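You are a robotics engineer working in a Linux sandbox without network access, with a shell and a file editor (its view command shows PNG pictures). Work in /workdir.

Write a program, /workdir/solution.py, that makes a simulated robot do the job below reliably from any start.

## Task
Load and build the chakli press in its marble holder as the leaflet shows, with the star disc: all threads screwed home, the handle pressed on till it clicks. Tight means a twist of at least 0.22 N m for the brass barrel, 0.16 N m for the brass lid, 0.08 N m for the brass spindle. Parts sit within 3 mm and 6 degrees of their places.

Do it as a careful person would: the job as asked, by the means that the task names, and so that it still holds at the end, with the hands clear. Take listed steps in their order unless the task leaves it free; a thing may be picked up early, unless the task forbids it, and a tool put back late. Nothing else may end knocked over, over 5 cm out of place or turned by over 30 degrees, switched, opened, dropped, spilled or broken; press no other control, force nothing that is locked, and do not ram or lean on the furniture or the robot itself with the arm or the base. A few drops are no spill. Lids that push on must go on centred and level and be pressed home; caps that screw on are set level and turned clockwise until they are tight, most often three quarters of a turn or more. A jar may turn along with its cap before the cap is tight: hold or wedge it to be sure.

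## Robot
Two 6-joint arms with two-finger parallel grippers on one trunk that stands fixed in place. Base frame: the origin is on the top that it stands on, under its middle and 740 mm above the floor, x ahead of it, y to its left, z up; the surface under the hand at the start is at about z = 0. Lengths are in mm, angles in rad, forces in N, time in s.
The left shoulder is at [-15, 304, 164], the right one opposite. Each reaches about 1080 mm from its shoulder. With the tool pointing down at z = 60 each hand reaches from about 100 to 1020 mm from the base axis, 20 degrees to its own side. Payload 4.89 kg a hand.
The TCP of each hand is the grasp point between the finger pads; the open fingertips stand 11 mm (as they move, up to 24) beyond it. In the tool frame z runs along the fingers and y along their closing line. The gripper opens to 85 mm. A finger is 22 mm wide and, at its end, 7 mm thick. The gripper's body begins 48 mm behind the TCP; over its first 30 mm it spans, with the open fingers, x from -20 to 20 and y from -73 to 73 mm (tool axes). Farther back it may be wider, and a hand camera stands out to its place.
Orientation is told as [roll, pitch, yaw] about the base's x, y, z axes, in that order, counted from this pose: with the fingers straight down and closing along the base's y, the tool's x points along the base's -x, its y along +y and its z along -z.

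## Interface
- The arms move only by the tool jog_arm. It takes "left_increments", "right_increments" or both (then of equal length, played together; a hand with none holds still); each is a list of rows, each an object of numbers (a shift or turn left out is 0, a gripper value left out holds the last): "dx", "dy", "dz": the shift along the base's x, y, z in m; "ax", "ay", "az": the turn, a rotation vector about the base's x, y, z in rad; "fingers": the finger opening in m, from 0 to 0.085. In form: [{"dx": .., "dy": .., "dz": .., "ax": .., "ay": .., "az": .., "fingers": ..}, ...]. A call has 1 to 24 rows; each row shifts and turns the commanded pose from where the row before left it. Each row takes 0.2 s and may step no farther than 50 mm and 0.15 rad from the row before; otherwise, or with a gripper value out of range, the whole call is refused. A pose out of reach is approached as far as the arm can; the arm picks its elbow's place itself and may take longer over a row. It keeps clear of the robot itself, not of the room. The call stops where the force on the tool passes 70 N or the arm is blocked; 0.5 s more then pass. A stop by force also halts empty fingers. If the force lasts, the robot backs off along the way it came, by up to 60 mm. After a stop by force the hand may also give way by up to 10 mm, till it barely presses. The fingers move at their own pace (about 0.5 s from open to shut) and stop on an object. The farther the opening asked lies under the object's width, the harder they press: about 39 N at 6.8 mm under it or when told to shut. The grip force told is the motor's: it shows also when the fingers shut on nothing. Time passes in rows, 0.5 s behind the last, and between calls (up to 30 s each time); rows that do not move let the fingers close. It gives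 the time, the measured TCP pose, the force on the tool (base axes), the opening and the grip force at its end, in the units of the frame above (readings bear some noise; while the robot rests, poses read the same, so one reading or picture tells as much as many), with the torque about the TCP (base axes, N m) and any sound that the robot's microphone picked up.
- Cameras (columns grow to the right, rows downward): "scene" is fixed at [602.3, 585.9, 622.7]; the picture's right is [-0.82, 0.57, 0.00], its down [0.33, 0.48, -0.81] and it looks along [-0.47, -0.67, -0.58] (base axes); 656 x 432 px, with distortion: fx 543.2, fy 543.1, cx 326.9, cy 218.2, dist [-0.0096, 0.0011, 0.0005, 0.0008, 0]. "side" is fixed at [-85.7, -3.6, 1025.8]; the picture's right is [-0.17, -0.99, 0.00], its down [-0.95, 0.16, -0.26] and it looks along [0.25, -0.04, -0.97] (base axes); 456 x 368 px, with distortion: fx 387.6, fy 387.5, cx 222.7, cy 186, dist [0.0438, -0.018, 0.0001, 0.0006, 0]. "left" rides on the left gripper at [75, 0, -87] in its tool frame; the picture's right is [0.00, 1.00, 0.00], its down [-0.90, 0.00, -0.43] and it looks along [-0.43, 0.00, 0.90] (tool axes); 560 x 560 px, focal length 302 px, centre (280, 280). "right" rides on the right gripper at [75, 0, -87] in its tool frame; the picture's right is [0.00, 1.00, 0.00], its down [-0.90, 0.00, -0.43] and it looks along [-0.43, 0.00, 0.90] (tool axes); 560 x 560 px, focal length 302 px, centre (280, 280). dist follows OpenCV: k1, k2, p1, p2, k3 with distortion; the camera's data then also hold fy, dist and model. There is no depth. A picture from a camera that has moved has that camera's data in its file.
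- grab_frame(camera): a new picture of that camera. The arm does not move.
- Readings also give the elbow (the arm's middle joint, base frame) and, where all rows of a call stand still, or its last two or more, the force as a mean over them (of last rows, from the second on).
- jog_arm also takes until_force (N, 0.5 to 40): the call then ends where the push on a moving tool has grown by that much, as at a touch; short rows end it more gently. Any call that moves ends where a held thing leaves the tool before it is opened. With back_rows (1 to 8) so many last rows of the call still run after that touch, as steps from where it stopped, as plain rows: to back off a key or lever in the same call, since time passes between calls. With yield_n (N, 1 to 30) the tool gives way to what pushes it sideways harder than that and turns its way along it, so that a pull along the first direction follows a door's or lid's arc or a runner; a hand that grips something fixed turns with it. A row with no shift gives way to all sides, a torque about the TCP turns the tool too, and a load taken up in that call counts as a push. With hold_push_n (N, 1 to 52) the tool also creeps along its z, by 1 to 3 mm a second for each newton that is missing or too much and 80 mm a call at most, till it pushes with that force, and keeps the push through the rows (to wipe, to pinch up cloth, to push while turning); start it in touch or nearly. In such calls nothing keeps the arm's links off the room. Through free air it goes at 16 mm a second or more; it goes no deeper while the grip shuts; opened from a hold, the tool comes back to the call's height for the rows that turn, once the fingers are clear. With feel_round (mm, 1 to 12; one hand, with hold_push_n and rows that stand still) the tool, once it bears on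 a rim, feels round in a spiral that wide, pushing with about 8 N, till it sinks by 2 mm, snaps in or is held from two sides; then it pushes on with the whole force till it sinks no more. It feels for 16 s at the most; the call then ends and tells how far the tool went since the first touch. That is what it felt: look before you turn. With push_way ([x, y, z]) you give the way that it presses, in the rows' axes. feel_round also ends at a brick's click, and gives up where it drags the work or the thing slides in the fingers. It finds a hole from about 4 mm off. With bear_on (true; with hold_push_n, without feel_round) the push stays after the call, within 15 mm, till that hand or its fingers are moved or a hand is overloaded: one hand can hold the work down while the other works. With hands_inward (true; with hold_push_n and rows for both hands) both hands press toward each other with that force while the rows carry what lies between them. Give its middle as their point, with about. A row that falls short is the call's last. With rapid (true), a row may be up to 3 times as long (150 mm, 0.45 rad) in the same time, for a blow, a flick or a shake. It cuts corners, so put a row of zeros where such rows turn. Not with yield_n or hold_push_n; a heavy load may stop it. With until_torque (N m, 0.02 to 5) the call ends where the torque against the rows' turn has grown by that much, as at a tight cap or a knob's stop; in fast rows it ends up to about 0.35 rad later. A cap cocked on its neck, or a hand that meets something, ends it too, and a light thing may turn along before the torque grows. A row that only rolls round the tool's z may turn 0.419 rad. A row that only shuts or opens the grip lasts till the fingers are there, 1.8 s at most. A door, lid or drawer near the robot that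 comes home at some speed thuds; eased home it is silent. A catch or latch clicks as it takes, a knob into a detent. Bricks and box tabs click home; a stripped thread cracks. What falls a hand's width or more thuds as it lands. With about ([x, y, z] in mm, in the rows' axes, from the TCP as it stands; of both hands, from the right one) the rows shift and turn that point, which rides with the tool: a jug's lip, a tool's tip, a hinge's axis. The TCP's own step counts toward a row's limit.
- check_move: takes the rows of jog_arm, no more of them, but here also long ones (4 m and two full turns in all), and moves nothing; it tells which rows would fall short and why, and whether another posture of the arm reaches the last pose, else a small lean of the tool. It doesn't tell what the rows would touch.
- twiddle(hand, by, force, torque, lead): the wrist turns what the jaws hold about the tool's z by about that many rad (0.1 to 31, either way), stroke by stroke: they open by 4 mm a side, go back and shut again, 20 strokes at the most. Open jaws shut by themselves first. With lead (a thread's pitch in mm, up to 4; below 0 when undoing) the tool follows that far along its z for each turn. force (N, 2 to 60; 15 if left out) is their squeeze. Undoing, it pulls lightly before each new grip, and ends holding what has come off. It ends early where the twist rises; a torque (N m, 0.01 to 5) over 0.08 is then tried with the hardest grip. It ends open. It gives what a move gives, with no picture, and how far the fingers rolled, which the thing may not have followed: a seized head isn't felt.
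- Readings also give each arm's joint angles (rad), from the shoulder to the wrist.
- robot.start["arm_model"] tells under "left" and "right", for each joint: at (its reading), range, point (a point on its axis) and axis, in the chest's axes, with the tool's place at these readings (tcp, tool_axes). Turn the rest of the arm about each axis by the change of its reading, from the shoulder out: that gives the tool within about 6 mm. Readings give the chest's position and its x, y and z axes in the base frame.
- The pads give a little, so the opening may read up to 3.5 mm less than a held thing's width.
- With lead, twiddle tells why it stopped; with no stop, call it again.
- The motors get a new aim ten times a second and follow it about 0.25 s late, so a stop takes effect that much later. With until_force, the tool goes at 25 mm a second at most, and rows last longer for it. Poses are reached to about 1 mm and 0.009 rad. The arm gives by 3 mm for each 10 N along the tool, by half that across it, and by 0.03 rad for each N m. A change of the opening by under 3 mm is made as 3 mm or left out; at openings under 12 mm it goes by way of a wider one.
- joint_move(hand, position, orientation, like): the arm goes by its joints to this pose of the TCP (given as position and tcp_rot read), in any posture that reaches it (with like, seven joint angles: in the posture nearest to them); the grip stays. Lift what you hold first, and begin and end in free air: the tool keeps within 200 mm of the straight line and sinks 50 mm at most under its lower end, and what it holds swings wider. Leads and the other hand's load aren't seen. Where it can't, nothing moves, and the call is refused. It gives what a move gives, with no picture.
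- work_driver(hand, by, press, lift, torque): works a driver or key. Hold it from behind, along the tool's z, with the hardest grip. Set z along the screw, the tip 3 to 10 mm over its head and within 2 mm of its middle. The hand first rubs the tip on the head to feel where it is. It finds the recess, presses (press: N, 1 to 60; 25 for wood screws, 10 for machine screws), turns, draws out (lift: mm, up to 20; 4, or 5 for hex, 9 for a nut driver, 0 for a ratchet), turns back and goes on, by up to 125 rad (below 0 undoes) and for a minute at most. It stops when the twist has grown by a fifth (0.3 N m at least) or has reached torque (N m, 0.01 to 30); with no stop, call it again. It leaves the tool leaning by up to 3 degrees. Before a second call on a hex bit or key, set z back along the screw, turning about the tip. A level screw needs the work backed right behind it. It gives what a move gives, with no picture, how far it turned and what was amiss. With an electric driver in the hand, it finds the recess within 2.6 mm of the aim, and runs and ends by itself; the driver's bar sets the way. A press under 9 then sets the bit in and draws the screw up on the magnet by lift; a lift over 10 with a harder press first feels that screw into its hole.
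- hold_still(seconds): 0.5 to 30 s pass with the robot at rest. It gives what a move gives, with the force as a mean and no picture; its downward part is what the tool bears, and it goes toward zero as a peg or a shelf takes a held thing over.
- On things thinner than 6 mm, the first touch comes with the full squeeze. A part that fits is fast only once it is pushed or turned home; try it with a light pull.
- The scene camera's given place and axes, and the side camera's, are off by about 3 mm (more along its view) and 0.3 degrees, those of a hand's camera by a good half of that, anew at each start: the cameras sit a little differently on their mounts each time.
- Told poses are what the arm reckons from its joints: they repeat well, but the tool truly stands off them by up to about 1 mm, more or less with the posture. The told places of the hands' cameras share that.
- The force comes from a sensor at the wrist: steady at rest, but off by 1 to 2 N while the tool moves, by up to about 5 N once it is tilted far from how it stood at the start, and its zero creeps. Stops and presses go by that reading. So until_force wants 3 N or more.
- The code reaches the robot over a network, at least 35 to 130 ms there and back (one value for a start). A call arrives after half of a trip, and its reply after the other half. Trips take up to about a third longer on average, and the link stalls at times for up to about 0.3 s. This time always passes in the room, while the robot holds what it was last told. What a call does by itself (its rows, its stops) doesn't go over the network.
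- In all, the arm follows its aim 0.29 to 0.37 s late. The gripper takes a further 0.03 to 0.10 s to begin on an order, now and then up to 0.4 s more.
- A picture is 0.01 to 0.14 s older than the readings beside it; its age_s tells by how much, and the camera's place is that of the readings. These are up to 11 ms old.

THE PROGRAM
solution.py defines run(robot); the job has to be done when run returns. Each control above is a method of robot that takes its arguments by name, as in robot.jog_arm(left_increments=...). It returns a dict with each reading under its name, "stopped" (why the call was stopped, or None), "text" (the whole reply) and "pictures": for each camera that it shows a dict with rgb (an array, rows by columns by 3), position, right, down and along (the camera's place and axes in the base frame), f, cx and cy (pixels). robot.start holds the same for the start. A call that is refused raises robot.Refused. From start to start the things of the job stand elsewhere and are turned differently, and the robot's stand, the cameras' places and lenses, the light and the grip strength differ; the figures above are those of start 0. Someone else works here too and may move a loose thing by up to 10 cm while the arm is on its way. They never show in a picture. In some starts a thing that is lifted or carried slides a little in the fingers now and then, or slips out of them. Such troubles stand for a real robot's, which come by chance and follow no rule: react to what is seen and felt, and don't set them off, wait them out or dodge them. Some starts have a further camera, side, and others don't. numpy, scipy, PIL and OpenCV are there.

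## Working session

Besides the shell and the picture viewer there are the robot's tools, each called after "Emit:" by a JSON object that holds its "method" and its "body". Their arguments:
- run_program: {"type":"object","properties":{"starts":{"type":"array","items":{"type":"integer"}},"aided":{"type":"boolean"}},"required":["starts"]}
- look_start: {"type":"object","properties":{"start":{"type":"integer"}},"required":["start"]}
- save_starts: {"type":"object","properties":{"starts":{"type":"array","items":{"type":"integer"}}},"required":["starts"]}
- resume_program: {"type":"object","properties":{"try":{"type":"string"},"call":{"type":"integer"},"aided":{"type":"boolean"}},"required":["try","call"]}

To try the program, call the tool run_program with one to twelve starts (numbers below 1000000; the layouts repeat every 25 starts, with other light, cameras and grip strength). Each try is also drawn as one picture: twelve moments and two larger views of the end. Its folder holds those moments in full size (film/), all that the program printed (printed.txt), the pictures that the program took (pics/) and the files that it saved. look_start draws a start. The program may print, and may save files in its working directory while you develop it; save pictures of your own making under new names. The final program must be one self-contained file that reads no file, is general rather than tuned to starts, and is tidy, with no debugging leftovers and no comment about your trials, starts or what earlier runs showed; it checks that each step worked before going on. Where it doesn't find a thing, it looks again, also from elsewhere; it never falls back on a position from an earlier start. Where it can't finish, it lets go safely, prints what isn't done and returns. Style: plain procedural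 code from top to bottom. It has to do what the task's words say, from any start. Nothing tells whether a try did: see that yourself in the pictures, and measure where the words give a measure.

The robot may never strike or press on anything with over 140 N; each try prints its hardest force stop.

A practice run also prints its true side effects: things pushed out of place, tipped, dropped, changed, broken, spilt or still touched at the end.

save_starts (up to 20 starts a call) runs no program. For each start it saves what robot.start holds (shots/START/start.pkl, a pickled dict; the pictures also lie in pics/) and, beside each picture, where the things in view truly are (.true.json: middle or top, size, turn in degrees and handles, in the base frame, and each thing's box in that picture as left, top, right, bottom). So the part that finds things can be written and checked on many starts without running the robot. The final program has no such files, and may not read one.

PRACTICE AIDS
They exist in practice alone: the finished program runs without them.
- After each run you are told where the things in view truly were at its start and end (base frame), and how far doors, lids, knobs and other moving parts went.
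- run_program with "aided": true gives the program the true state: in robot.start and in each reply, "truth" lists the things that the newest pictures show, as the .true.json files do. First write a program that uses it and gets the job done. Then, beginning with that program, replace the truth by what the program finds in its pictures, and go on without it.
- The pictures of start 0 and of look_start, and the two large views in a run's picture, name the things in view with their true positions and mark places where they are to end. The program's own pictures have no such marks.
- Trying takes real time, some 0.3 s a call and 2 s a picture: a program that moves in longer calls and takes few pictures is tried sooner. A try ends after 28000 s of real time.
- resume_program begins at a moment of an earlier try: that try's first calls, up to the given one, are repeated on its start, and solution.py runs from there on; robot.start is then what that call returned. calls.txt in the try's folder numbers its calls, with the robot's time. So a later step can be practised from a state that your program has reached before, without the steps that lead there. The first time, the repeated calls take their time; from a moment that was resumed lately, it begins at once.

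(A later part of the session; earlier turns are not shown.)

```bash
cd /workdir && wc -l src/*.py && cat src/d_job.py
```

```text
   69 src/a_head.py
  194 src/b_move.py
  229 src/c_see.py
  614 src/d_job.py
   94 src/z_dev.py
 1200 total
# ---------------------------------------------------------------- finding

def find_holder(robot, hand, cover=lambda: []):
    """Ends with the camera straight over the holder. Returns that view, or None."""
    height = safe_height()
    wider = [(np.array([x, y * SIDE[hand]]), max(height, 260)) for x, y in ((175, 0), (220, -60), (175, 80))]
    for spot, look_from in [(now["holder"], height)] + wider:
        for _ in range(4):
            bring_camera_over(robot, hand, spot, look_from)
            view = look(robot, hand)
            seen = sightings(view, "holder", cover())
            if not seen:
                break
            now["holder"] = seen[0][0] * [1, 1, 0]
            if look_from == height and np.linalg.norm(now["holder"][:2] - spot[:2]) < 6:
                return view
            spot, look_from = now["holder"], height
    return None


def calibrate(robot, hand):
    """Finds how the hand camera really sits on its mount, from views of the holder all round."""
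    for _ in range(3):
        views = [find_holder(robot, hand)]
        if views[0] is None:
            return False
        for yaw, back in ((3.1, 30), (0.0, 30), (-1.5, 0)):
            yaw *= SIDE[hand]
            travel(robot, hand, level(now["holder"] + about_z(yaw) @ [back, 0, 0], safe_height(), yaw))
            views.append(look(robot, hand))
        guess = np.r_[now["fix"][hand], now["holder"][:2], 0]
        for reach in (8, 4, 2):
            marks = []
            for view in views:
                view.update(camera(view["picture"], guess[:6]))
                middle = np.r_[guess[6:8], 0]
                built = [drum((33, 22), (28, now["top"])) + middle]
                points, normals, out, found = edges(view, "holder", middle, np.eye(3), reach, built)
                keep = found & (points[:, 2] > 21.9)
                pixels = project(view, points) + out[:, None] * normals
                marks.append((view["picture"], points[keep] - middle, pixels[keep], normals[keep]))

            def misses(x):
                return [((project(camera(picture, x[:6]), points + np.r_[x[6:8], 0]) - pixels) * normals).sum(1) + x[8]
                        for picture, points, pixels, normals in marks]

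            scale = np.array([2, 2, 4, 0.003, 0.003, 0.003, 100, 100, 0.3])
            start = np.r_[np.zeros(6), guess[6:8], 0]
            guess = least_squares(lambda x: np.concatenate(misses(x) + [(x - start) / scale]), guess,
                                  loss="cauchy", f_scale=reach / 4, x_scale=np.minimum(scale, 2)).x
        if all(len(miss) > 50 and np.median(abs(miss)) < 0.7 for miss in misses(guess)):
            now["fix"][hand], now["holder"] = guess[:6], np.r_[guess[6:8], 0]
            return True
    return False


def middle_of(name, place, turn):
    return place + turn[:, 2] * PARTS[name]["height"] / 2


def neighbours(spot):
    """The bodies of the spare discs and the waiting parts as they were last seen, but for one at this spot."""
    return [body for name in now["to do"][1:] + ["spare disc"] for place, turn in now["seen"].get(name, [])
            if np.linalg.norm((place - spot)[:2]) > 20 for body in body_of(name, place, turn)]


def note_neighbours(view, hand, name):
    """Notes where a view shows the things that share a tray with this part."""
    for other in WORK[hand][WORK[hand].index(name) + 1:] + ["spare disc"] * (name == "disc"):
        found = sightings(view, other)[:4 if other == "spare disc" else 1]
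        if found:
            now["seen"][other] = [(np.r_[place[:2], max(place[2], 4)], turn) for place, turn, _ in found]


def close_views(robot, hand, spot, fallen):
    """Views of a spot from close by: from straight above, then from a little to the side."""
    near_press = np.linalg.norm((spot - now["holder"])[:2]) < 170
    bring_camera_over(robot, hand, spot, safe_height() if near_press else 135)
    views = [look(robot, hand)]
    for shift in [(0, -60 * SIDE[hand]), (60 if spot[0] < 160 else -60, 0)][:2 if fallen else 1]:
        move(robot, hand, pose_of(hand) + np.r_[shift, 0, 0, 0, 0])
        views.append(look(robot, hand))
    return views


def close_fit(views, name, spot, fallen):
    """The place and turn of a part near a spot that fit all the views best, or None. It is taken to stand upright
    on the tray or the table unless the views clearly say otherwise."""
    part, cover, fits = PARTS[name], neighbours(spot), []
    swivel, reaches = 0.1 if "period" in part else 0, (10, 7, 4, 2, 2)
    for place, turn, _ in sightings(views[0], name, cover, fallen)[:3]:
        stands = turn[2, 2] > 0.9
        if stands:
            fits.append(fit(views, name, place, turn, [5, 5, 15, 0, 0, swivel], cover=cover, reaches=reaches))
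        for lean in [] if not fallen else [(0.3, 0), (-0.3, 0), (0, 0.3), (0, -0.3)] if stands else [(0, 0)]:
            *pose, share = fit(views, name, place, turn_of(lean + (0,)) @ turn, [5, 5, 15, 0.2, 0.2, 0.1],
                               cover=cover, reaches=reaches + (2,))
            if pose[1][2, 2] < np.cos(0.12):
                fits.append((*pose, share - 0.02))
        if fallen and name == "handle":
            on_side = turn @ turn_of([np.pi / 2, 0, 0])
            foot = middle_of(name, place, turn) - on_side[:, 2] * part["height"] / 2
            fits.append(fit(views, name, foot, on_side, [5, 5, 15, 0, 0, swivel], reaches=reaches))
    fits = [(place, turn, share) for place, turn, share in fits if share > 0.6
            and -5 < lowest_of(name, place, turn) < 36 and (name != "disc" or has_star(views[0], place, turn))]
    if not fits:
        return None
    place, turn, _ = max(fits, key=lambda found: found[2])
    if "bands" in part and turn[2, 2] < 0.6:
        ways = (place, turn), end_for_end(name, place, turn)
        return max(ways, key=lambda way: sum(band_strength(view, name, *way) for view in views))
    if turn[2, 2] > 0.999:
        place[2] = 0 if place[2] < 1.2 else next((z for z in (4, part["foot"], 22) if -3 < place[2] - z < 4), place[2])
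        place, turn, _ = fit(views[:1], name, place, turn, [3, 3, 0, 0, 0, swivel], cover=cover, reaches=(3, 2))
    if fallen and name == "handle" and shows_socket(views[0], place, turn):
        return end_for_end(name, place, turn)
    return place, turn


def find_part(robot, hand, name):
    """Looks over the table, then closely at what may be the part. Returns its place and turn, or None."""
    lookouts = ((160, 190, 240), (170, 20, 300), (170, 220, 330), (100, 100, 300), (220, 130, 280))
    for count, (x, y, height) in enumerate(lookouts):
        fallen = name in now["from"] or count > 1
        bring_camera_over(robot, hand, np.array([x, y * SIDE[hand]]), max(height, safe_height()))
        overview, tried = look(robot, hand), []
        note_neighbours(overview, hand, name)
        for place, turn, _ in sightings(overview, name, fallen=fallen):
            spot = middle_of(name, place, turn)
            while len(tried) < 3 and all(np.linalg.norm((spot - other)[:2]) > 15 for other in tried):
                tried.append(spot)
                found = close_fit(close_views(robot, hand, spot, fallen), name, spot, fallen)
                if found:
                    spot = middle_of(name, *found)
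                    if np.linalg.norm((spot - tried[-1])[:2]) <= 15:
                        return found
    return None


# ---------------------------------------------------------------- taking and carrying

def lying_grips(hand, name, place, turn):
    """Poses that a lying part can be taken with: aslant from over its top end where there is room for that,
    or else square from above. The fingertips reach just under its axis."""
    part, poses = PARTS[name], []
    ends = [(place, turn), end_for_end(name, place, turn)][:2 if name == "dough" else 1]
    for pitch, along, (foot, way) in product((0.96, 0.7, 0), part["lying"], ends):
        yaw = np.arctan2(way[1, 2], way[0, 2]) + (0 if pitch else np.pi)
        angles = [0, pitch, USUAL[hand] + wrap(yaw - USUAL[hand], 2 * np.pi)]
        spot = foot + along * way[:, 2] + (tip_length(part["width"]) - 5) * turn_of(angles)[:, 2]
        pose = np.r_[spot + (5 * np.cos(pitch) + 11 * np.sin(pitch) - 9) * UP, angles]
        if pitch == 0 or (along > part["height"] / 2 - 5 and clearance(hand, name, pose) > 3):
            poses.append(pose)
    return poses


def grips(hand, name, place, turn):
    """Poses that a part can be taken with, the usual ones first. On a tilted part the fingers close across the tilt."""
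    part, axis, usual = PARTS[name], turn[:, 2], USUAL[hand]
    if axis[2] < 0.6 and "lying" in part:
        return lying_grips(hand, name, place, turn)
    offs = {"ring": np.array([0, 1, -1]) * np.pi / 3, "handle": [0, 0.12, 0.24, np.pi, -np.pi]}.get(
        name, [0, 0.35, -0.35, 0.7, -0.7, 1.1, -1.1, 1.55, -1.55])
    yaws = usual + (wrap(yaw_of(turn) - usual, part["period"]) if "period" in part else 0) + SIDE[hand] * np.array(offs)
    if axis[2] < 0.6 and name == "handle":
        hub = middle_of(name, place, turn)
        return [level(hub, hub[2] + 3 + tip_length(part["width"]), yaw) for yaw in yaws]
    dips = [round(part["width"] / 2 * abs(axis @ about_z(yaw)[:, 1])) for yaw in yaws]
    pads = place + (part["grip"] - 17) * axis
    order = [k for k in np.argsort(dips, kind="stable") if dips[k] <= min(dips) + 3]
    return [level(pads, pads[2] + 17 - dips[k], yaws[k]) for k in order]


def clearance(hand, name, pose):
    """How far the open gripper, its camera and the wrist stay, at this pose, from the press, the other parts
    and the leaflet that slopes up behind them."""
    press = drum(*product((40, 55, 70), (2, 12, 22)), *product([29], np.linspace(22, now["top"], 12)))
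    leaflet = [(145 + 0.72 * z, y, z) for y in range(-240, 241, 20) for z in range(0, 270, 15)]
    things = np.vstack([np.vstack([press, leaflet]) + now["holder"]] + neighbours(pose[:3]))
    x, y, z = ((things - pose[:3]) @ turn_of(pose[3:])).T
    gape = PARTS[name]["gape"]
    from_gripper = np.max([abs(x) - np.interp(z, [0, 25, 80], [11, 20, 45]),
                           abs(y) - gape / 2 - np.interp(z, [-5, 28], [8, 32]), -z - tip_length(gape)], axis=0)
    from_camera = np.max([abs(x - LENS[0]) - 35, abs(y) - 35, LENS[2] - 30 - z], axis=0)
    from_wrist = [np.linalg.norm(things - joint, axis=1) - 85 for joint in wrist_joints(hand, pose)]
    return np.min([from_gripper, from_camera] + from_wrist)


def best_pose(robot, hand, name, poses, start, failed=()):
    """Of the poses that the hand can come down to from the start height, the first with room round it, or else
    the roomiest; poses like those that have failed come last. None if none is in reach."""
    def drawback(pose):
        alike = sum(abs(wrap(pose[5] - other[5], np.pi)) < 0.5 and np.linalg.norm((pose - other)[:3]) < 12
                    for other in failed)
        return alike, -round(min(clearance(hand, name, pose), 3))
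    for pose in sorted(poses, key=drawback):
        has_room = clearance(hand, name, pose) > (0 if abs(pose[4]) > 0.5 else -15)
        if has_room and in_reach(robot, hand, route_to(hand, at_height(pose, start)) + [pose]):
            return pose
    return None


def hover(robot, hand, name, pose, height):
    """Goes over a pose at this height, or higher if the hand has no room there. True once it is there."""
    while height < safe_height() and clearance(hand, name, at_height(pose, height)) < 0:
        height += 10
    return travel(robot, hand, at_height(pose, height))


def shut_on(robot, hand, name):
    """Grips a part; the dough with no more squeeze than it needs, and the disc twice, so that it sits level."""
    part = PARTS[name]
    set_fingers(robot, hand, part["squeeze"])
    if name == "disc":
        set_fingers(robot, hand, part["width"] + 6)
        set_fingers(robot, hand, part["squeeze"])
    if name != "dough":
        return holds(hand, name)
    for less in (0.5, 1.0):
        if grip_force(robot, hand) > 0.7:
            return True
        set_fingers(robot, hand, part["squeeze"] + 7)
        set_fingers(robot, hand, part["squeeze"] - less)
    return has_load(robot, hand)


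def close_in(robot, hand, name, grip):
    """Comes down from over a part to a pose and grips. True if the fingers have the part; if not, they open again."""
    trim(robot, hand, grip[:3] - tcp(hand))
    sink(robot, hand, grip[2], force=6, step=3)
    if tcp(hand)[2] < grip[2] + 6 and shut_on(robot, hand, name):
        return True
    set_fingers(robot, hand, PARTS[name]["gape"])
    return False


def held_place(hand, hold):
    """The place and turn of a part that the hand has in this hold."""
    return tcp(hand) + hand_axes(hand) @ hold["foot"], hand_axes(hand) @ hold["turn"]


def seen_sag(view, hand, name, hold, tries):
    """How far below the given hold a view shows the part; None if it doesn't show it there."""
    place, turn = held_place(hand, hold)
    slack, frame = [0, 0.7, 3, 0, 0, 0.02], about_z(wrist_yaw(hand))
    fits = [fit([view], name, place - sag * UP, turn, slack, frame, reaches=(4, 3, 2)) for sag in tries]
    seen, _, share = max(fits, key=lambda found: found[2])
    return place[2] - seen[2] if share > 0.25 else None


def hold_of(robot, hand, name, place, turn):
    """How a part that has just been gripped at this place and turn sits in the hand."""
    if name == "dough" and turn[:, 2] @ hand_axes(hand)[:, 2] < 0:
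        place, turn = end_for_end(name, place, turn)
    upright = turn[2, 2] > 0.999
    now["from"].setdefault(name, place if upright else np.r_[place[:2], 4])
    hold = dict(foot=(place - tcp(hand)) @ hand_axes(hand) * [1, 0, 1], turn=hand_axes(hand).T @ turn,
                upright=upright, taken=pose_of(hand))
    if upright:
        hold["turn"] = about_z(0 if name == "ring" else yaw_of(turn) - wrist_yaw(hand))
        hold["bias"] = seen_sag(look(robot, hand), hand, name, hold, [0]) or 0
    return hold


def take(robot, hand, name):
    """Finds a part and grips it. Returns how it sits in the hand, or None."""
    part, failed = PARTS[name], []
    for _ in range(5):
        rise(robot, hand, safe_height())
        set_fingers(robot, hand, part["gape"])
        found = find_part(robot, hand, name)
        if found is None:
            return None
        place, turn = found
        start = np.vstack(body_of(name, place, turn))[:, 2].max() + tip_length(part["gape"]) + 10
        grip = best_pose(robot, hand, name, grips(hand, name, place, turn), start, failed)
        if grip is None or not hover(robot, hand, name, grip, start):
            continue
        again, _, share = fit([look(robot, hand)], name, place, turn, [3, 3, 0, 0, 0, 0.03], cover=neighbours(place))
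        if share > 0.35 and np.linalg.norm(again - place) < 5 and close_in(robot, hand, name, grip):
< truncated lines 288-310 >
...if not move(robot, hand, holding_pose(hold, place, yaw), pace=30):
        return False
    trim(robot, hand, place - held_place(hand, hold)[0])
    return True


def let_down(robot, hand, name, lowest, enough):
    """Lowers the TCP to the lowest height at which the fingers are free to open. Where the part catches before it
    is down far enough, the hand first lets the edge guide it in, and then feels round for the way."""
    def press(**how):
        jog(robot, hand, [{}] * 8, hold_push_n=3 if name == "dough" else 7, push_way=[0, 0, -1], **how)
    sink(robot, hand, lowest, force=3.5)
    if tcp(hand)[2] > enough and holds(hand, name):
        press(yield_n=1)
    if tcp(hand)[2] > enough + 1 and holds(hand, name) and name not in ("disc", "dough"):
        press(feel_round=3)
        press(yield_n=1)
    if tcp(hand)[2] < lowest - 1:
        move(robot, hand, at_height(pose_of(hand), lowest))


def tray_middle(hand):
    return np.r_[np.mean([now["from"][name][:2] for name in WORK[hand] if name in now["from"]], axis=0), 4]


def laying_pose(robot, hand, name, hold):
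    """The pose that lays a part, held square across, in the middle of its tray so that it can be taken aslant."""
    for room, turn in product((20, 6), (0, 0.5, -0.5, -1, -1.5, -2, -2.5, -3, 1, 1.5, 2)):
        yaw = USUAL[hand] + SIDE[hand] * turn
        pose = level(tray_middle(hand) - about_z(yaw) @ middle_of(name, hold["foot"], hold["turn"]),
                     4 - lowest_of(name, hold["foot"], hold["turn"]), yaw)
        laid = pose[:3] + about_z(yaw) @ hold["foot"], about_z(yaw) @ hold["turn"]
        aslant = [grip for grip in lying_grips(hand, name, *laid) if grip[4] and clearance(hand, name, grip) > room]
        if all(best_pose(robot, hand, name, poses, 80) is not None for poses in (aslant, [pose])):
            return pose
    return None


def put_back(robot, hand, name, hold):
    """Stands the held part upright where it was first taken from, or lays it ready for that, and lets go.
    A handle on its side or back is leant past its edge in the middle of the tray, so that it tips a quarter turn."""
    now["carry"] = max(now["top"], 90) + 25 + np.linalg.norm(hold["foot"])
    rise(robot, hand, now["carry"])
    stands = hold["turn"][2, 2] > 0.5
    tips_over = name == "handle" and not stands
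    if stands or tips_over:
        yaws = USUAL[hand] + SIDE[hand] * np.array([0, 0.5, -0.5, 1, -1, 1.5, -1.5, 2, -2, -2.5, -3, -3.5])
        poses = [holding_pose(hold, tray_middle(hand) + 10 * UP if tips_over else now["from"][name], yaw)
                 for yaw in yaws]
        down = best_pose(robot, hand, name, poses, poses[0][2] + 35)
    else:
        down = laying_pose(robot, hand, name, hold)
    if down is None or not hover(robot, hand, name, down, down[2] + 35):
        down, stands = hold["taken"], False
        hover(robot, hand, name, down, down[2] + 35)
    trim(robot, hand, down[:3] - tcp(hand))
    if name == "spindle" and stands and has_load(robot, hand):
        let_down(robot, hand, name, down[2] - 3, down[2] + 8)
    elif has_load(robot, hand):
        sink(robot, hand, down[2] - 5, force=2.5 if name == "dough" else 4)
    if has_load(robot, hand):
        set_fingers(robot, hand, opening(hand) + 5 if tips_over else PARTS[name]["gape"])
    if tips_over:
        move(robot, hand, pose_of(hand) + np.r_[20 * hand_axes(hand)[:2, 2], 2, 0, 0, 0], pace=3)
    rise(robot, hand, now["carry"])


# ---------------------------------------------------------------- building

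def aim(hand, name, view):
    """The axis that the part goes onto, measured on the top part of the press; None if that isn't seen."""
    if name == "ring":
        now["socket"] = socket_yaw(view, now["holder"])
        return now["holder"][:2]
    base = {"disc": "ring", "barrel": "ring", "spindle": "lid", "handle": "lid"}.get(name, "barrel")
    start = now["holder"] + PARTS[base]["home"] * UP
    yaws = now["socket"] + np.arange(3) * np.pi / 9 if base == "ring" else [0.0]
    slack = [2, 2, 0, 0, 0, 0.3 if base == "ring" else 0]
    place, turn, share = max((fit([view], base, start, about_z(yaw), slack, reaches=(4, 2, 2)) for yaw in yaws),
                             key=lambda found: found[2])
    if share < 0.3 or np.linalg.norm(place - start) > 3:
        return None
    if base == "ring":
        now["socket"] = yaw_of(turn)
    return place[:2]


def start_thread(robot, hand, hold, weight):
    """Gives the part its first turn. True if a light pull then meets more than its weight."""
    about = [float(v) for v in (held_place(hand, hold)[0] - tcp(hand)) * [1, 1, 0]]
    rows = [{"az": -0.14}] * int((wrist_yaw(hand) - STROKE[hand][1]) / 0.14)
    jog(robot, hand, rows, hold_push_n=4, until_torque=0.08, about=about)
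    for _ in range(5):
        jog(robot, hand, [{"dz": 0.0012}, {}, {}, {}])
        if push(hand) < weight - 1.1:
            return True
    return False


def set_in(robot, hand, name, hold, axis, yaw):
    """Lets the held part down into its place. True once it is there, and a thread has caught."""
    part = PARTS[name]
    hang, tips = -hold["foot"][2], tip_length(opening(hand))
    lowest, enough = part["seat"] - 2.5 + hang, part["seat"] + 1.5 + hang
    if name in ("ring", "disc", "dough", "piston"):
        lowest = max(lowest, now["top"] + tips + 1)
        enough = max(enough, lowest + 3)
    if not bring_foot(robot, hand, hold, np.r_[axis, part["rim"] + 4 + max(tips - hang, 0)], yaw):
        return False
    jog(robot, hand, [{}] * 3)
    weight = push(hand)
    let_down(robot, hand, name, lowest, enough)
    felt = held_place(hand, hold)[0][:2]
    now["axis"] = axis if np.linalg.norm(felt - axis) < 1.8 else felt
    if not holds(hand, name):
        return False
    return start_thread(robot, hand, hold, weight) if "pitch" in part else tcp(hand)[2] < enough + 2.5


def carry_in(robot, hand, name, hold):
    """Carries the held part to the holder and sets it in. True if it is in."""
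    for _ in range(4):
        now["carry"] = max(max(now["top"], 30 if name == "barrel" else 90) + 20 - hold["foot"][2], 135)
        rise(robot, hand, now["carry"])
        view = find_holder(robot, hand, lambda: body_of(name, *held_place(hand, hold))) if holds(hand, name) else None
        if view is None or not follow_slide(view, hand, name, hold):
            return False
        axis, yaw = aim(hand, name, view), USUAL[hand]
        if axis is None:
            continue
        if "period" in PARTS[name]:
            yaw += wrap(now["socket"] - yaw_of(hold["turn"]) - yaw, np.pi / 3)
        if not bring_foot(robot, hand, hold, np.r_[axis, max(now["top"] + 20, tcp(hand)[2] + hold["foot"][2])], yaw):
            continue
        view = look(robot, hand)
        if name != "piston":
            follow_slide(view, hand, name, hold)
        again, _, share = fit([view], "holder", now["holder"], np.eye(3), [3, 3, 0, 0, 0, 0])
        if share > 0.3 and np.linalg.norm(again - now["holder"]) < 2.5 and set_in(robot, hand, name, hold, axis, yaw):
            return True
    return False


def deliver(robot, hand, name, hold):
    """Sets the held part in if it is upright and will go in, or else puts it back. True if it is in."""
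    placed = hold["upright"] and carry_in(robot, hand, name, hold)
    if not placed and has_load(robot, hand):
        put_back(robot, hand, name, hold)
    now["carry"] = None
    return placed


def regrip(robot, hand, name, foot, yaw):
    """Lets go, turns the hand back and grips the part again on its axis. Returns the twist read with free fingers."""
    part = PARTS[name]
    set_fingers(robot, hand, part["width"] + 10)
    roll_to(robot, hand, yaw)
    move(robot, hand, level(now["axis"], foot + part["grip"], yaw))
    trim(robot, hand, now["axis"] - tcp(hand)[:2])
    jog(robot, hand, [{}] * 3)
    free = twist(hand)
    set_fingers(robot, hand, 0)
    return free


def screw_home(robot, hand, name):
    """Turns the part clockwise stroke by stroke till it stops, then tightens it. Returns the twist reached."""
    part = PARTS[name]
    wound, unwound = STROKE[hand]
    thread = (part["seat"] - part["home"]) / part["pitch"] * 2 * np.pi
    turned, reached = USUAL[hand] - wrist_yaw(hand), 0.0
    while turned < thread + 4 * np.pi and reached < 1.3 * part["tight"]:
        foot = max(part["seat"] - turned / (2 * np.pi) * part["pitch"], part["home"])
        regrip(robot, hand, name, foot, wound)
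        if not holds(hand, name):
            break
        rate = 0.25 if turned < thread - 7 else 0.14
        stopped = jog(robot, hand, [{"az": -rate}] * int((wound - unwound) / rate), hold_push_n=4, until_torque=0.08)
        turned += max(wound - wrist_yaw(hand), 0.3)
        if not stopped:
            continue
        free = regrip(robot, hand, name, foot, wound - 2.1)
        before, step = wrist_yaw(hand), 0.02
        while before - wrist_yaw(hand) < 0.6 and reached < part["twist"]:
            jog(robot, hand, [{"az": -step}, {}, {}, {}], hold_push_n=5 if name == "spindle" else 8, bear_on=True)
            gain, reached = twist(hand) - free - reached, twist(hand) - free
            step = float(np.clip((part["twist"] + 0.02 - reached) * step / max(gain, 0.01), 0.015, min(2 * step, 0.04)))
        turned += before - wrist_yaw(hand)
    return reached


def feel_top(robot, hand, expected, width=0, beyond=3):
    """Touches down on the press with the fingertips, going no farther than so much beyond the expected height.
    Returns the height where they stopped."""
    rise(robot, hand, max(now["top"], expected) + 40)
    set_fingers(robot, hand, width)
    tips = tip_length(width)
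    move(robot, hand, level(now["axis"], max(now["top"], expected + 10) + tips + 4, USUAL[hand]))
    sink(robot, hand, expected - beyond + tips, force=3.5)
    return tcp(hand)[2] - tips


def press_handle(robot, hand):
    """Presses on the handle's hub with shut fingers till it clicks."""
    feel_top(robot, hand, PARTS["handle"]["seat"] + PARTS["handle"]["height"])
    for _ in range(14):
        jog(robot, hand, [{"dz": -0.0015}])
        if now["read"].get("heard"):
            return True
        if push(hand) > 45:
            break
    return False


def make_fast(robot, hand, name):
    """Screws or presses home a part that is in, lets go and checks its height. Returns what is amiss, or None."""
    part = PARTS[name]
    top = part["home"] + part["height"]
    reached = screw_home(robot, hand, name) if "pitch" in part else None
    set_fingers(robot, hand, part["gape"] - 3)
    if reached is not None:
        print(f"{name}: tightened with {reached:.2f} N m")
        if reached < part["tight"]:
            return "it did not get tight"
    if name == "handle" and not press_handle(robot, hand):
        return "it did not click"
    # The dough is not to be pressed: the piston, felt for from just above, shows that it is down.
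    if name != "dough":
        felt = feel_top(robot, hand, top, {"ring": 44, "barrel": 36}.get(name, 0), -1.5 if name == "piston" else 3.5)
        print(f"{name}: fingertips came down to {felt:.1f} mm, its top belongs at {top} mm")
        if abs(felt - top) > 2.8:
            return "it is not at its height"
    now["top"] = max(now["top"], top)
    return None


def free_disc(robot, hand):
    """Frees a disc that has wedged aslant in the ring. The ring is let down over the disc's stand, which lifts the
    disc level from below, and is then set in the holder again. True once it sits there."""
    place, turn = np.r_[now["axis"], PARTS["ring"]["home"]], about_z(now["socket"])
    grip = grips(hand, "ring", place, turn)[0]
    rise(robot, hand, safe_height())
    set_fingers(robot, hand, PARTS["ring"]["gape"])
    if not hover(robot, hand, "ring", grip, grip[2] + 20) or not close_in(robot, hand, "ring", grip):
        return False
    hold = hold_of(robot, hand, "ring", place, turn)
    now["top"], now["carry"] = 22, 135
    over_stand = holding_pose(hold, np.r_[now["from"]["disc"][:2], 4], USUAL[hand])
    if hover(robot, hand, "ring", over_stand, over_stand[2] + 20):
        sink(robot, hand, over_stand[2])
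    return deliver(robot, hand, "ring", hold) and make_fast(robot, hand, "ring") is None


def do_step(robot, hand, name):
    """Does one step of the leaflet, anew if the part is lost or won't go in. Returns what is amiss, or None."""
    amiss = "it could not be set in its place"
    for _ in range(8):
        hold = take(robot, hand, name)
        if hold is None:
            return "it could not be found or gripped"
        if deliver(robot, hand, name, hold):
            amiss = make_fast(robot, hand, name)
            if amiss and name == "disc" and free_disc(robot, hand):
                amiss = make_fast(robot, hand, name)
            if amiss is None or name != "ring":
                break
    return amiss


def hand_over(robot, hand):
    """Parks the other arm out of the way and brings this one in, with the right elbow clear of the wall."""
    if hand == "right":
        rise(robot, "left", 400)
        rise(robot, "right", 350)
        route = [("left", 300, 200, 560, 0.0), ("left", 79, 137, 660, -1.01), ("right", 400, -300, 350, 0.0),
                 ("right", 370, -50, 350, 0.8), ("right", 175, 75, 260, 1.57)]
    else:
        rise(robot, "right", safe_height())
        route = [("right", 200, 75, 260, 1.57), ("right", 370, -50, 350, 1.0), ("right", 330, -250, 480, 1.0),
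                 ("left", 260, 150, 450, -1.0), ("right", 220, -150, 660, 1.0), ("right", 79, -137, 660, 1.01),
                 ("left", 175, -75, 260, -1.57)]
    return all(move(robot, arm, level((x, y), z, yaw)) for arm, x, y, z, yaw in route)


def run(robot):
    to_do = WORK["right"] + WORK["left"]
    now.update({"read": robot.start, "to do": to_do, "fix": {hand: np.zeros(6) for hand in SIDE},
                "holder": np.array([175.0, 0.0, 0.0]), "top": 22, "carry": None, "seen": {}, "from": {}})
    working, amiss = None, None
    while to_do and amiss is None:
        hand = "right" if to_do[0] in WORK["right"] else "left"
        try:
            if hand != working and not hand_over(robot, hand):
                amiss = "the arm could not get to the work"
            elif hand != working and not calibrate(robot, hand):
                amiss = "the holder was not found"
            else:
                amiss = do_step(robot, hand, to_do[0])
        except robot.Refused as refusal:
            amiss = f"a move was refused ({refusal})"
            if now["carry"] is not None:
                sink(robot, hand, 25, step=3)
                set_fingers(robot, hand, PARTS[to_do[0]]["gape"])
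        working = hand
        if amiss is None:
            to_do.pop(0)
    rise(robot, working, max(now["top"], 90) + 105)
    set_fingers(robot, working, 85)
    if to_do:
        print(f"Stopped at the {to_do[0]}: {amiss}. Not done: {', '.join(to_do)}.")
    else:
        print("The press is loaded and built.")
```

```bash
cd /workdir && cat src/a_head.py src/b_move.py
```

```text
"""Loads and builds the chakli press in its marble holder.

Each part is found with a hand camera by fitting its outline, taken from above, set in place under a force guard
and then checked by touch. A part that has fallen over is first stood up where it came from.
Lengths are in mm, angles in rad, forces in N and twists in N m. A pose is [x, y, z, roll, pitch, yaw].
"""
from itertools import product

import cv2
import numpy as np
from scipy.ndimage import gaussian_filter1d, map_coordinates
from scipy.optimize import least_squares
from scipy.spatial.transform import Rotation


def drum(*circles, corners=48):
    """Corners of a convex upright body, given by its circles as (radius, height)."""
    a = np.arange(corners) * 2 * np.pi / corners
    return np.vstack([np.column_stack([r * np.cos(a), r * np.sin(a), np.full(corners, z)]) for r, z in circles])


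def handle_arm(way):
    """Corners of one wooden arm of the handle."""
    return drum((6.4, 10), (9.0, 46), (5, 50), corners=16)[:, [2, 0, 1]] * [way, 1, 1] + [0, 0, 9]


# shape: convex bodies, measured from the middle of the foot. crest: radius and height of a circle that shows from
# above, a hole if the radius is below 0. foot: height where it waits. period: turn after which it looks the same.
# grip: height of the TCP over the foot. lying: where along its axis it can be gripped if it has fallen over.
# bands: heights of the lines round it that tell its top from its foot.
# gape, squeeze, width: finger openings before, asked for and in the grip.
# rim, seat, home: height of the foot where it would catch on an edge, where it is let down to, and where it ends.
# pitch, tight, twist: the thread's lead, the twist that counts as tight, and the twist aimed at.
PARTS = {
    "holder": dict(shape=[drum((70.4, 0), (70.4, 22), corners=120)], crest=(70, 22), foot=0, edge=("pale", 0.012)),
    "socket": dict(shape=[drum((31.5, 22), corners=6)], edge=("dark", 0.03)),
    "ring": dict(shape=[drum((31, 6), (31.1, 18), corners=6)], crest=(-18.1, 1.5), foot=4, period=np.pi / 3,
                 height=18, grip=30, gape=68, squeeze=45, width=54, rim=22, seat=14, home=14),
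    "disc": dict(shape=[drum((22.3, 0), (22.3, 2))], crest=(22, 2), foot=14,
                 height=2, grip=18.5, gape=58, squeeze=38, width=44, rim=32, seat=36, home=17),
    "barrel": dict(shape=[drum((22, 0), (22.3, 85))], crest=(22.3, 85), foot=4, lying=(56, 41, 26),
                   height=85, grip=76, gape=62, squeeze=35, width=44.5, rim=32, seat=25, home=19,
                   pitch=2.0, tight=0.22, twist=0.36, bands=(30.8, 59.2)),
    "dough": dict(shape=[drum((17, 0), (19.2, 3), (19.4, 53), (17, 56))], crest=(19.3, 53), foot=4, lying=(31,),
                  height=56, grip=64, gape=56, squeeze=35.5, width=35.5, rim=104, seat=63.5, home=19),
    "piston": dict(shape=[drum((19.6, 0), (19.6, 10)), drum((7.5, 10), (7.5, 24))], crest=(19.3, 10), foot=4,
                   height=24, grip=38, gape=36, squeeze=0, width=16, rim=104, seat=91, home=75),
    "lid": dict(shape=[drum((26.5, 0), (26.5, 12)), drum((9.5, 12), (9.5, 24))], crest=(26, 12), foot=4,
                height=24, grip=23, gape=67, squeeze=44, width=53, rim=104, seat=100, home=94,
                pitch=2.0, tight=0.16, twist=0.29),
    "spindle": dict(shape=[drum((5.7, 0), (5.7, 59)), drum((12.5, 59), (12.5, 70.5)), drum((4, 70.5), (4, 82))],
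                    crest=(12.5, 70.5), foot=4, lying=(65,),
                    height=82, grip=76, gape=38, squeeze=16, width=25.5, rim=118, seat=114, home=104,
                    pitch=2.5, tight=0.08, twist=0.17),
    "handle": dict(shape=[drum((10.8, 0), (10.8, 18)), handle_arm(1), handle_arm(-1)], crest=(11, 18), foot=4,
                   height=18, grip=28, gape=38, squeeze=12, width=20, rim=186, seat=175, home=174,
                   period=np.pi, bands=(13.5,)),
}
PARTS["spare disc"] = PARTS["disc"]
WORK = {"right": ["ring", "disc", "barrel"], "left": ["dough", "piston", "lid", "spindle", "handle"]}
SIDE = {"right": 1, "left": -1}      # each hand works across, at the tray on this side of the holder
USUAL = {"right": np.pi / 2, "left": -np.pi / 2}    # its usual yaw
STROKE = {"right": (3.7, -1.7), "left": (1.5, -3.9)}    # the yaws between which it screws
LENS = np.array([-75.0, 0.0, 87.0])  # the hand camera's place, in the axes of a hand that points down
UP = np.array([0.0, 0.0, 1.0])

now = {}                             # the newest readings and what has been measured so far


# ---------------------------------------------------------------- moving

def turn_of(angles):
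    return Rotation.from_euler("xyz", angles).as_matrix()


def about_z(angle):
    return turn_of([0, 0, angle])


def yaw_of(turn):
    return np.arctan2(turn[1, 0], turn[0, 0])


def wrap(angle, period):
    return (angle + period / 2) % period - period / 2


def level(spot, height, yaw):
    """The pose with the fingers straight down over a spot."""
    return np.r_[spot[:2], height, 0, 0, yaw]


def at_height(pose, height):
    return np.r_[pose[:2], height, pose[3:]]


def tcp(hand):
    return np.array(now["read"][hand + "_position"], float)


def hand_axes(hand):
    """x away from the hand camera, y along the fingers' closing line, z up the fingers."""
    return turn_of(now["read"][hand + "_tcp_rot"])


def wrist_yaw(hand):
    """The tool's yaw, counted on past a half turn as the wrist is wound."""
    joints = now["read"][hand + "_joint angles"]
    wound = SIDE[hand] * (joints[0] - joints[6])
    return wound + wrap(now["read"][hand + "_tcp_rot"][2] - wound, 2 * np.pi)


def pose_of(hand):
    return np.r_[tcp(hand), now["read"][hand + "_tcp_rot"][:2], wrist_yaw(hand)]


def wrist_joints(hand, pose):
    """The middles of the arm's last three joints at a pose."""
    up = turn_of(pose[3:])[:, 2]
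    last = pose[:3] + 242 * up
    x, y = last[:2] - [60, -420 * SIDE[hand]]
    across = about_z(np.arctan2(y, x) - SIDE[hand] * np.arccos(max(-134 / np.hypot(x, y), -1)))[:, 0]
    back = SIDE[hand] * np.cross(across, up)
    middle = last + 100 * back / np.linalg.norm(back)
    return last, middle, middle + 127 * across


def opening(hand):
    return now["read"][hand + "_width"]


def holds(hand, name):
    return abs(opening(hand) - PARTS[name]["width"]) < 3


def push(hand):
    return now["read"][hand + "_ft_force"][2]


def twist(hand):
    return now["read"][hand + "_wrist_torque"][2]


def tip_length(width):
    """How far the fingertips stand beyond the TCP at this opening."""
    return np.interp(width, [0, 14, 26, 39, 44, 54, 70, 85], [24, 24.2, 23.7, 22.5, 21.8, 20.1, 15.8, 11])


def jog(robot, hand, rows, **options):
    """Plays any number of rows. Returns why they were stopped, or None."""
    for first in range(0, len(rows), 24):
        now["read"] = robot.jog_arm(**{hand + "_increments": rows[first:first + 24]}, **options)
        if now["read"]["stopped"]:
            break
    return now["read"]["stopped"]


def set_fingers(robot, hand, width):
    jog(robot, hand, [{"fingers": min(width, 85) / 1000}])


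def grip_force(robot, hand):
    """The mean grip force once the fingers have come to rest; 0 if they have shut on nothing."""
    forces = []
    for _ in range(3):
        jog(robot, hand, [{}])
        forces.append(now["read"][hand + "_grip_force"])
    return np.mean(forces) if opening(hand) > 3 else 0


def has_load(robot, hand):
    return grip_force(robot, hand) > 0.35


def rows_through(poses):
    turned = Rotation.from_euler("xyz", poses[:, 3:])
    steps = np.hstack([np.diff(poses[:, :3], axis=0) / 1000, (turned[1:] * turned[:-1].inv()).as_rotvec()])
    return [dict(zip(("dx", "dy", "dz", "ax", "ay", "az"), map(float, step))) for step in steps]


def move(robot, hand, goal, pace=45.0):
    """Goes to a pose in free air, starting and ending softly. True once the hand is there."""
    for _ in range(3):
        way = goal - pose_of(hand)
        count = int(np.pi / 2 * max(np.linalg.norm(way[:3]) / pace, abs(way[3:]).sum() / 0.145)) + 1
        done = (1 - np.cos(np.linspace(0, np.pi, count + 1))) / 2
        if jog(robot, hand, rows_through(pose_of(hand) + np.outer(done, way))):
            return False
        if np.linalg.norm(tcp(hand) - goal[:3]) < 2.5:
            return abs(pose_of(hand) - goal)[3:].max() < 0.04
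    return False


def trim(robot, hand, miss):
    """Takes out a small miss in x and y, in whole steps of the arm's finest move."""
    x, y = np.rint(np.clip(miss[:2], -10, 10) / 1.25) * 0.0012
    if x or y:
        jog(robot, hand, [{"dx": x, "dy": y}])


def rise(robot, hand, height):
    """Goes straight up to at least this height."""
    for _ in range(3):
        gap = height - tcp(hand)[2]
        if gap > 3:
            count = int(gap / 25) + 2
            jog(robot, hand, [{"dz": gap / count / 1000}] * count)


def safe_height():
    """The height from which the fingers and their load clear everything on the table."""
    return max(now["top"], 90) + 45 if now["carry"] is None else now["carry"]


def route_to(hand, goal):
    """The poses that lead to a goal by way of the safe height."""
    poses = [at_height(pose_of(hand), safe_height())] if tcp(hand)[2] < safe_height() - 3 else []
    return poses + ([at_height(goal, safe_height())] if goal[2] < safe_height() - 5 else []) + [goal]


def travel(robot, hand, goal):
    rise(robot, hand, safe_height())
    return all(move(robot, hand, pose) for pose in route_to(hand, goal))


def in_reach(robot, hand, poses):
    """Whether the hand can go through these poses from where it is, with the right elbow clear of the wall."""
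    if hand == "right" and min(pose[1] + 200 * turn_of(pose[3:])[1, 2] for pose in poses) < -55:
        return False
    legs = [np.linspace(start, end, 4)[1:] for start, end in zip([pose_of(hand)] + poses, poses)]
    rows = rows_through(np.vstack([pose_of(hand)] + legs))
    return "every row is in reach" in robot.check_move(**{hand + "_increments": rows})["text"]


def roll_to(robot, hand, yaw):
    turn = yaw - wrist_yaw(hand)
    count = int(abs(turn) / 0.4) + 1
    jog(robot, hand, [{"az": turn / count}] * count)


def sink(robot, hand, height, force=4.0, step=1.0):
    """Goes straight down to this height. True if something is touched on the way."""
    free = push(hand)
    for _ in range(12):
        drop = min(tcp(hand)[2] - height, 24 * step)
        if drop < 0.5:
            break
        count = int(np.ceil(drop / step))
        if jog(robot, hand, [{"dz": -drop / count / 1000}] * count, until_force=force) or push(hand) - free > force:
            return True
    return False


def bring_camera_over(robot, hand, spot, height):
    """Brings the hand camera as nearly straight over a spot as the arm allows."""
    rise(robot, hand, safe_height())
    for share in (1, 0.65, 0.3, 0, -0.5):
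        goal = level(spot[:2] - share * (about_z(USUAL[hand]) @ LENS)[:2], height, USUAL[hand])
        if in_reach(robot, hand, [at_height(goal, height + 25), goal]):
            return travel(robot, hand, goal)
    return False
```

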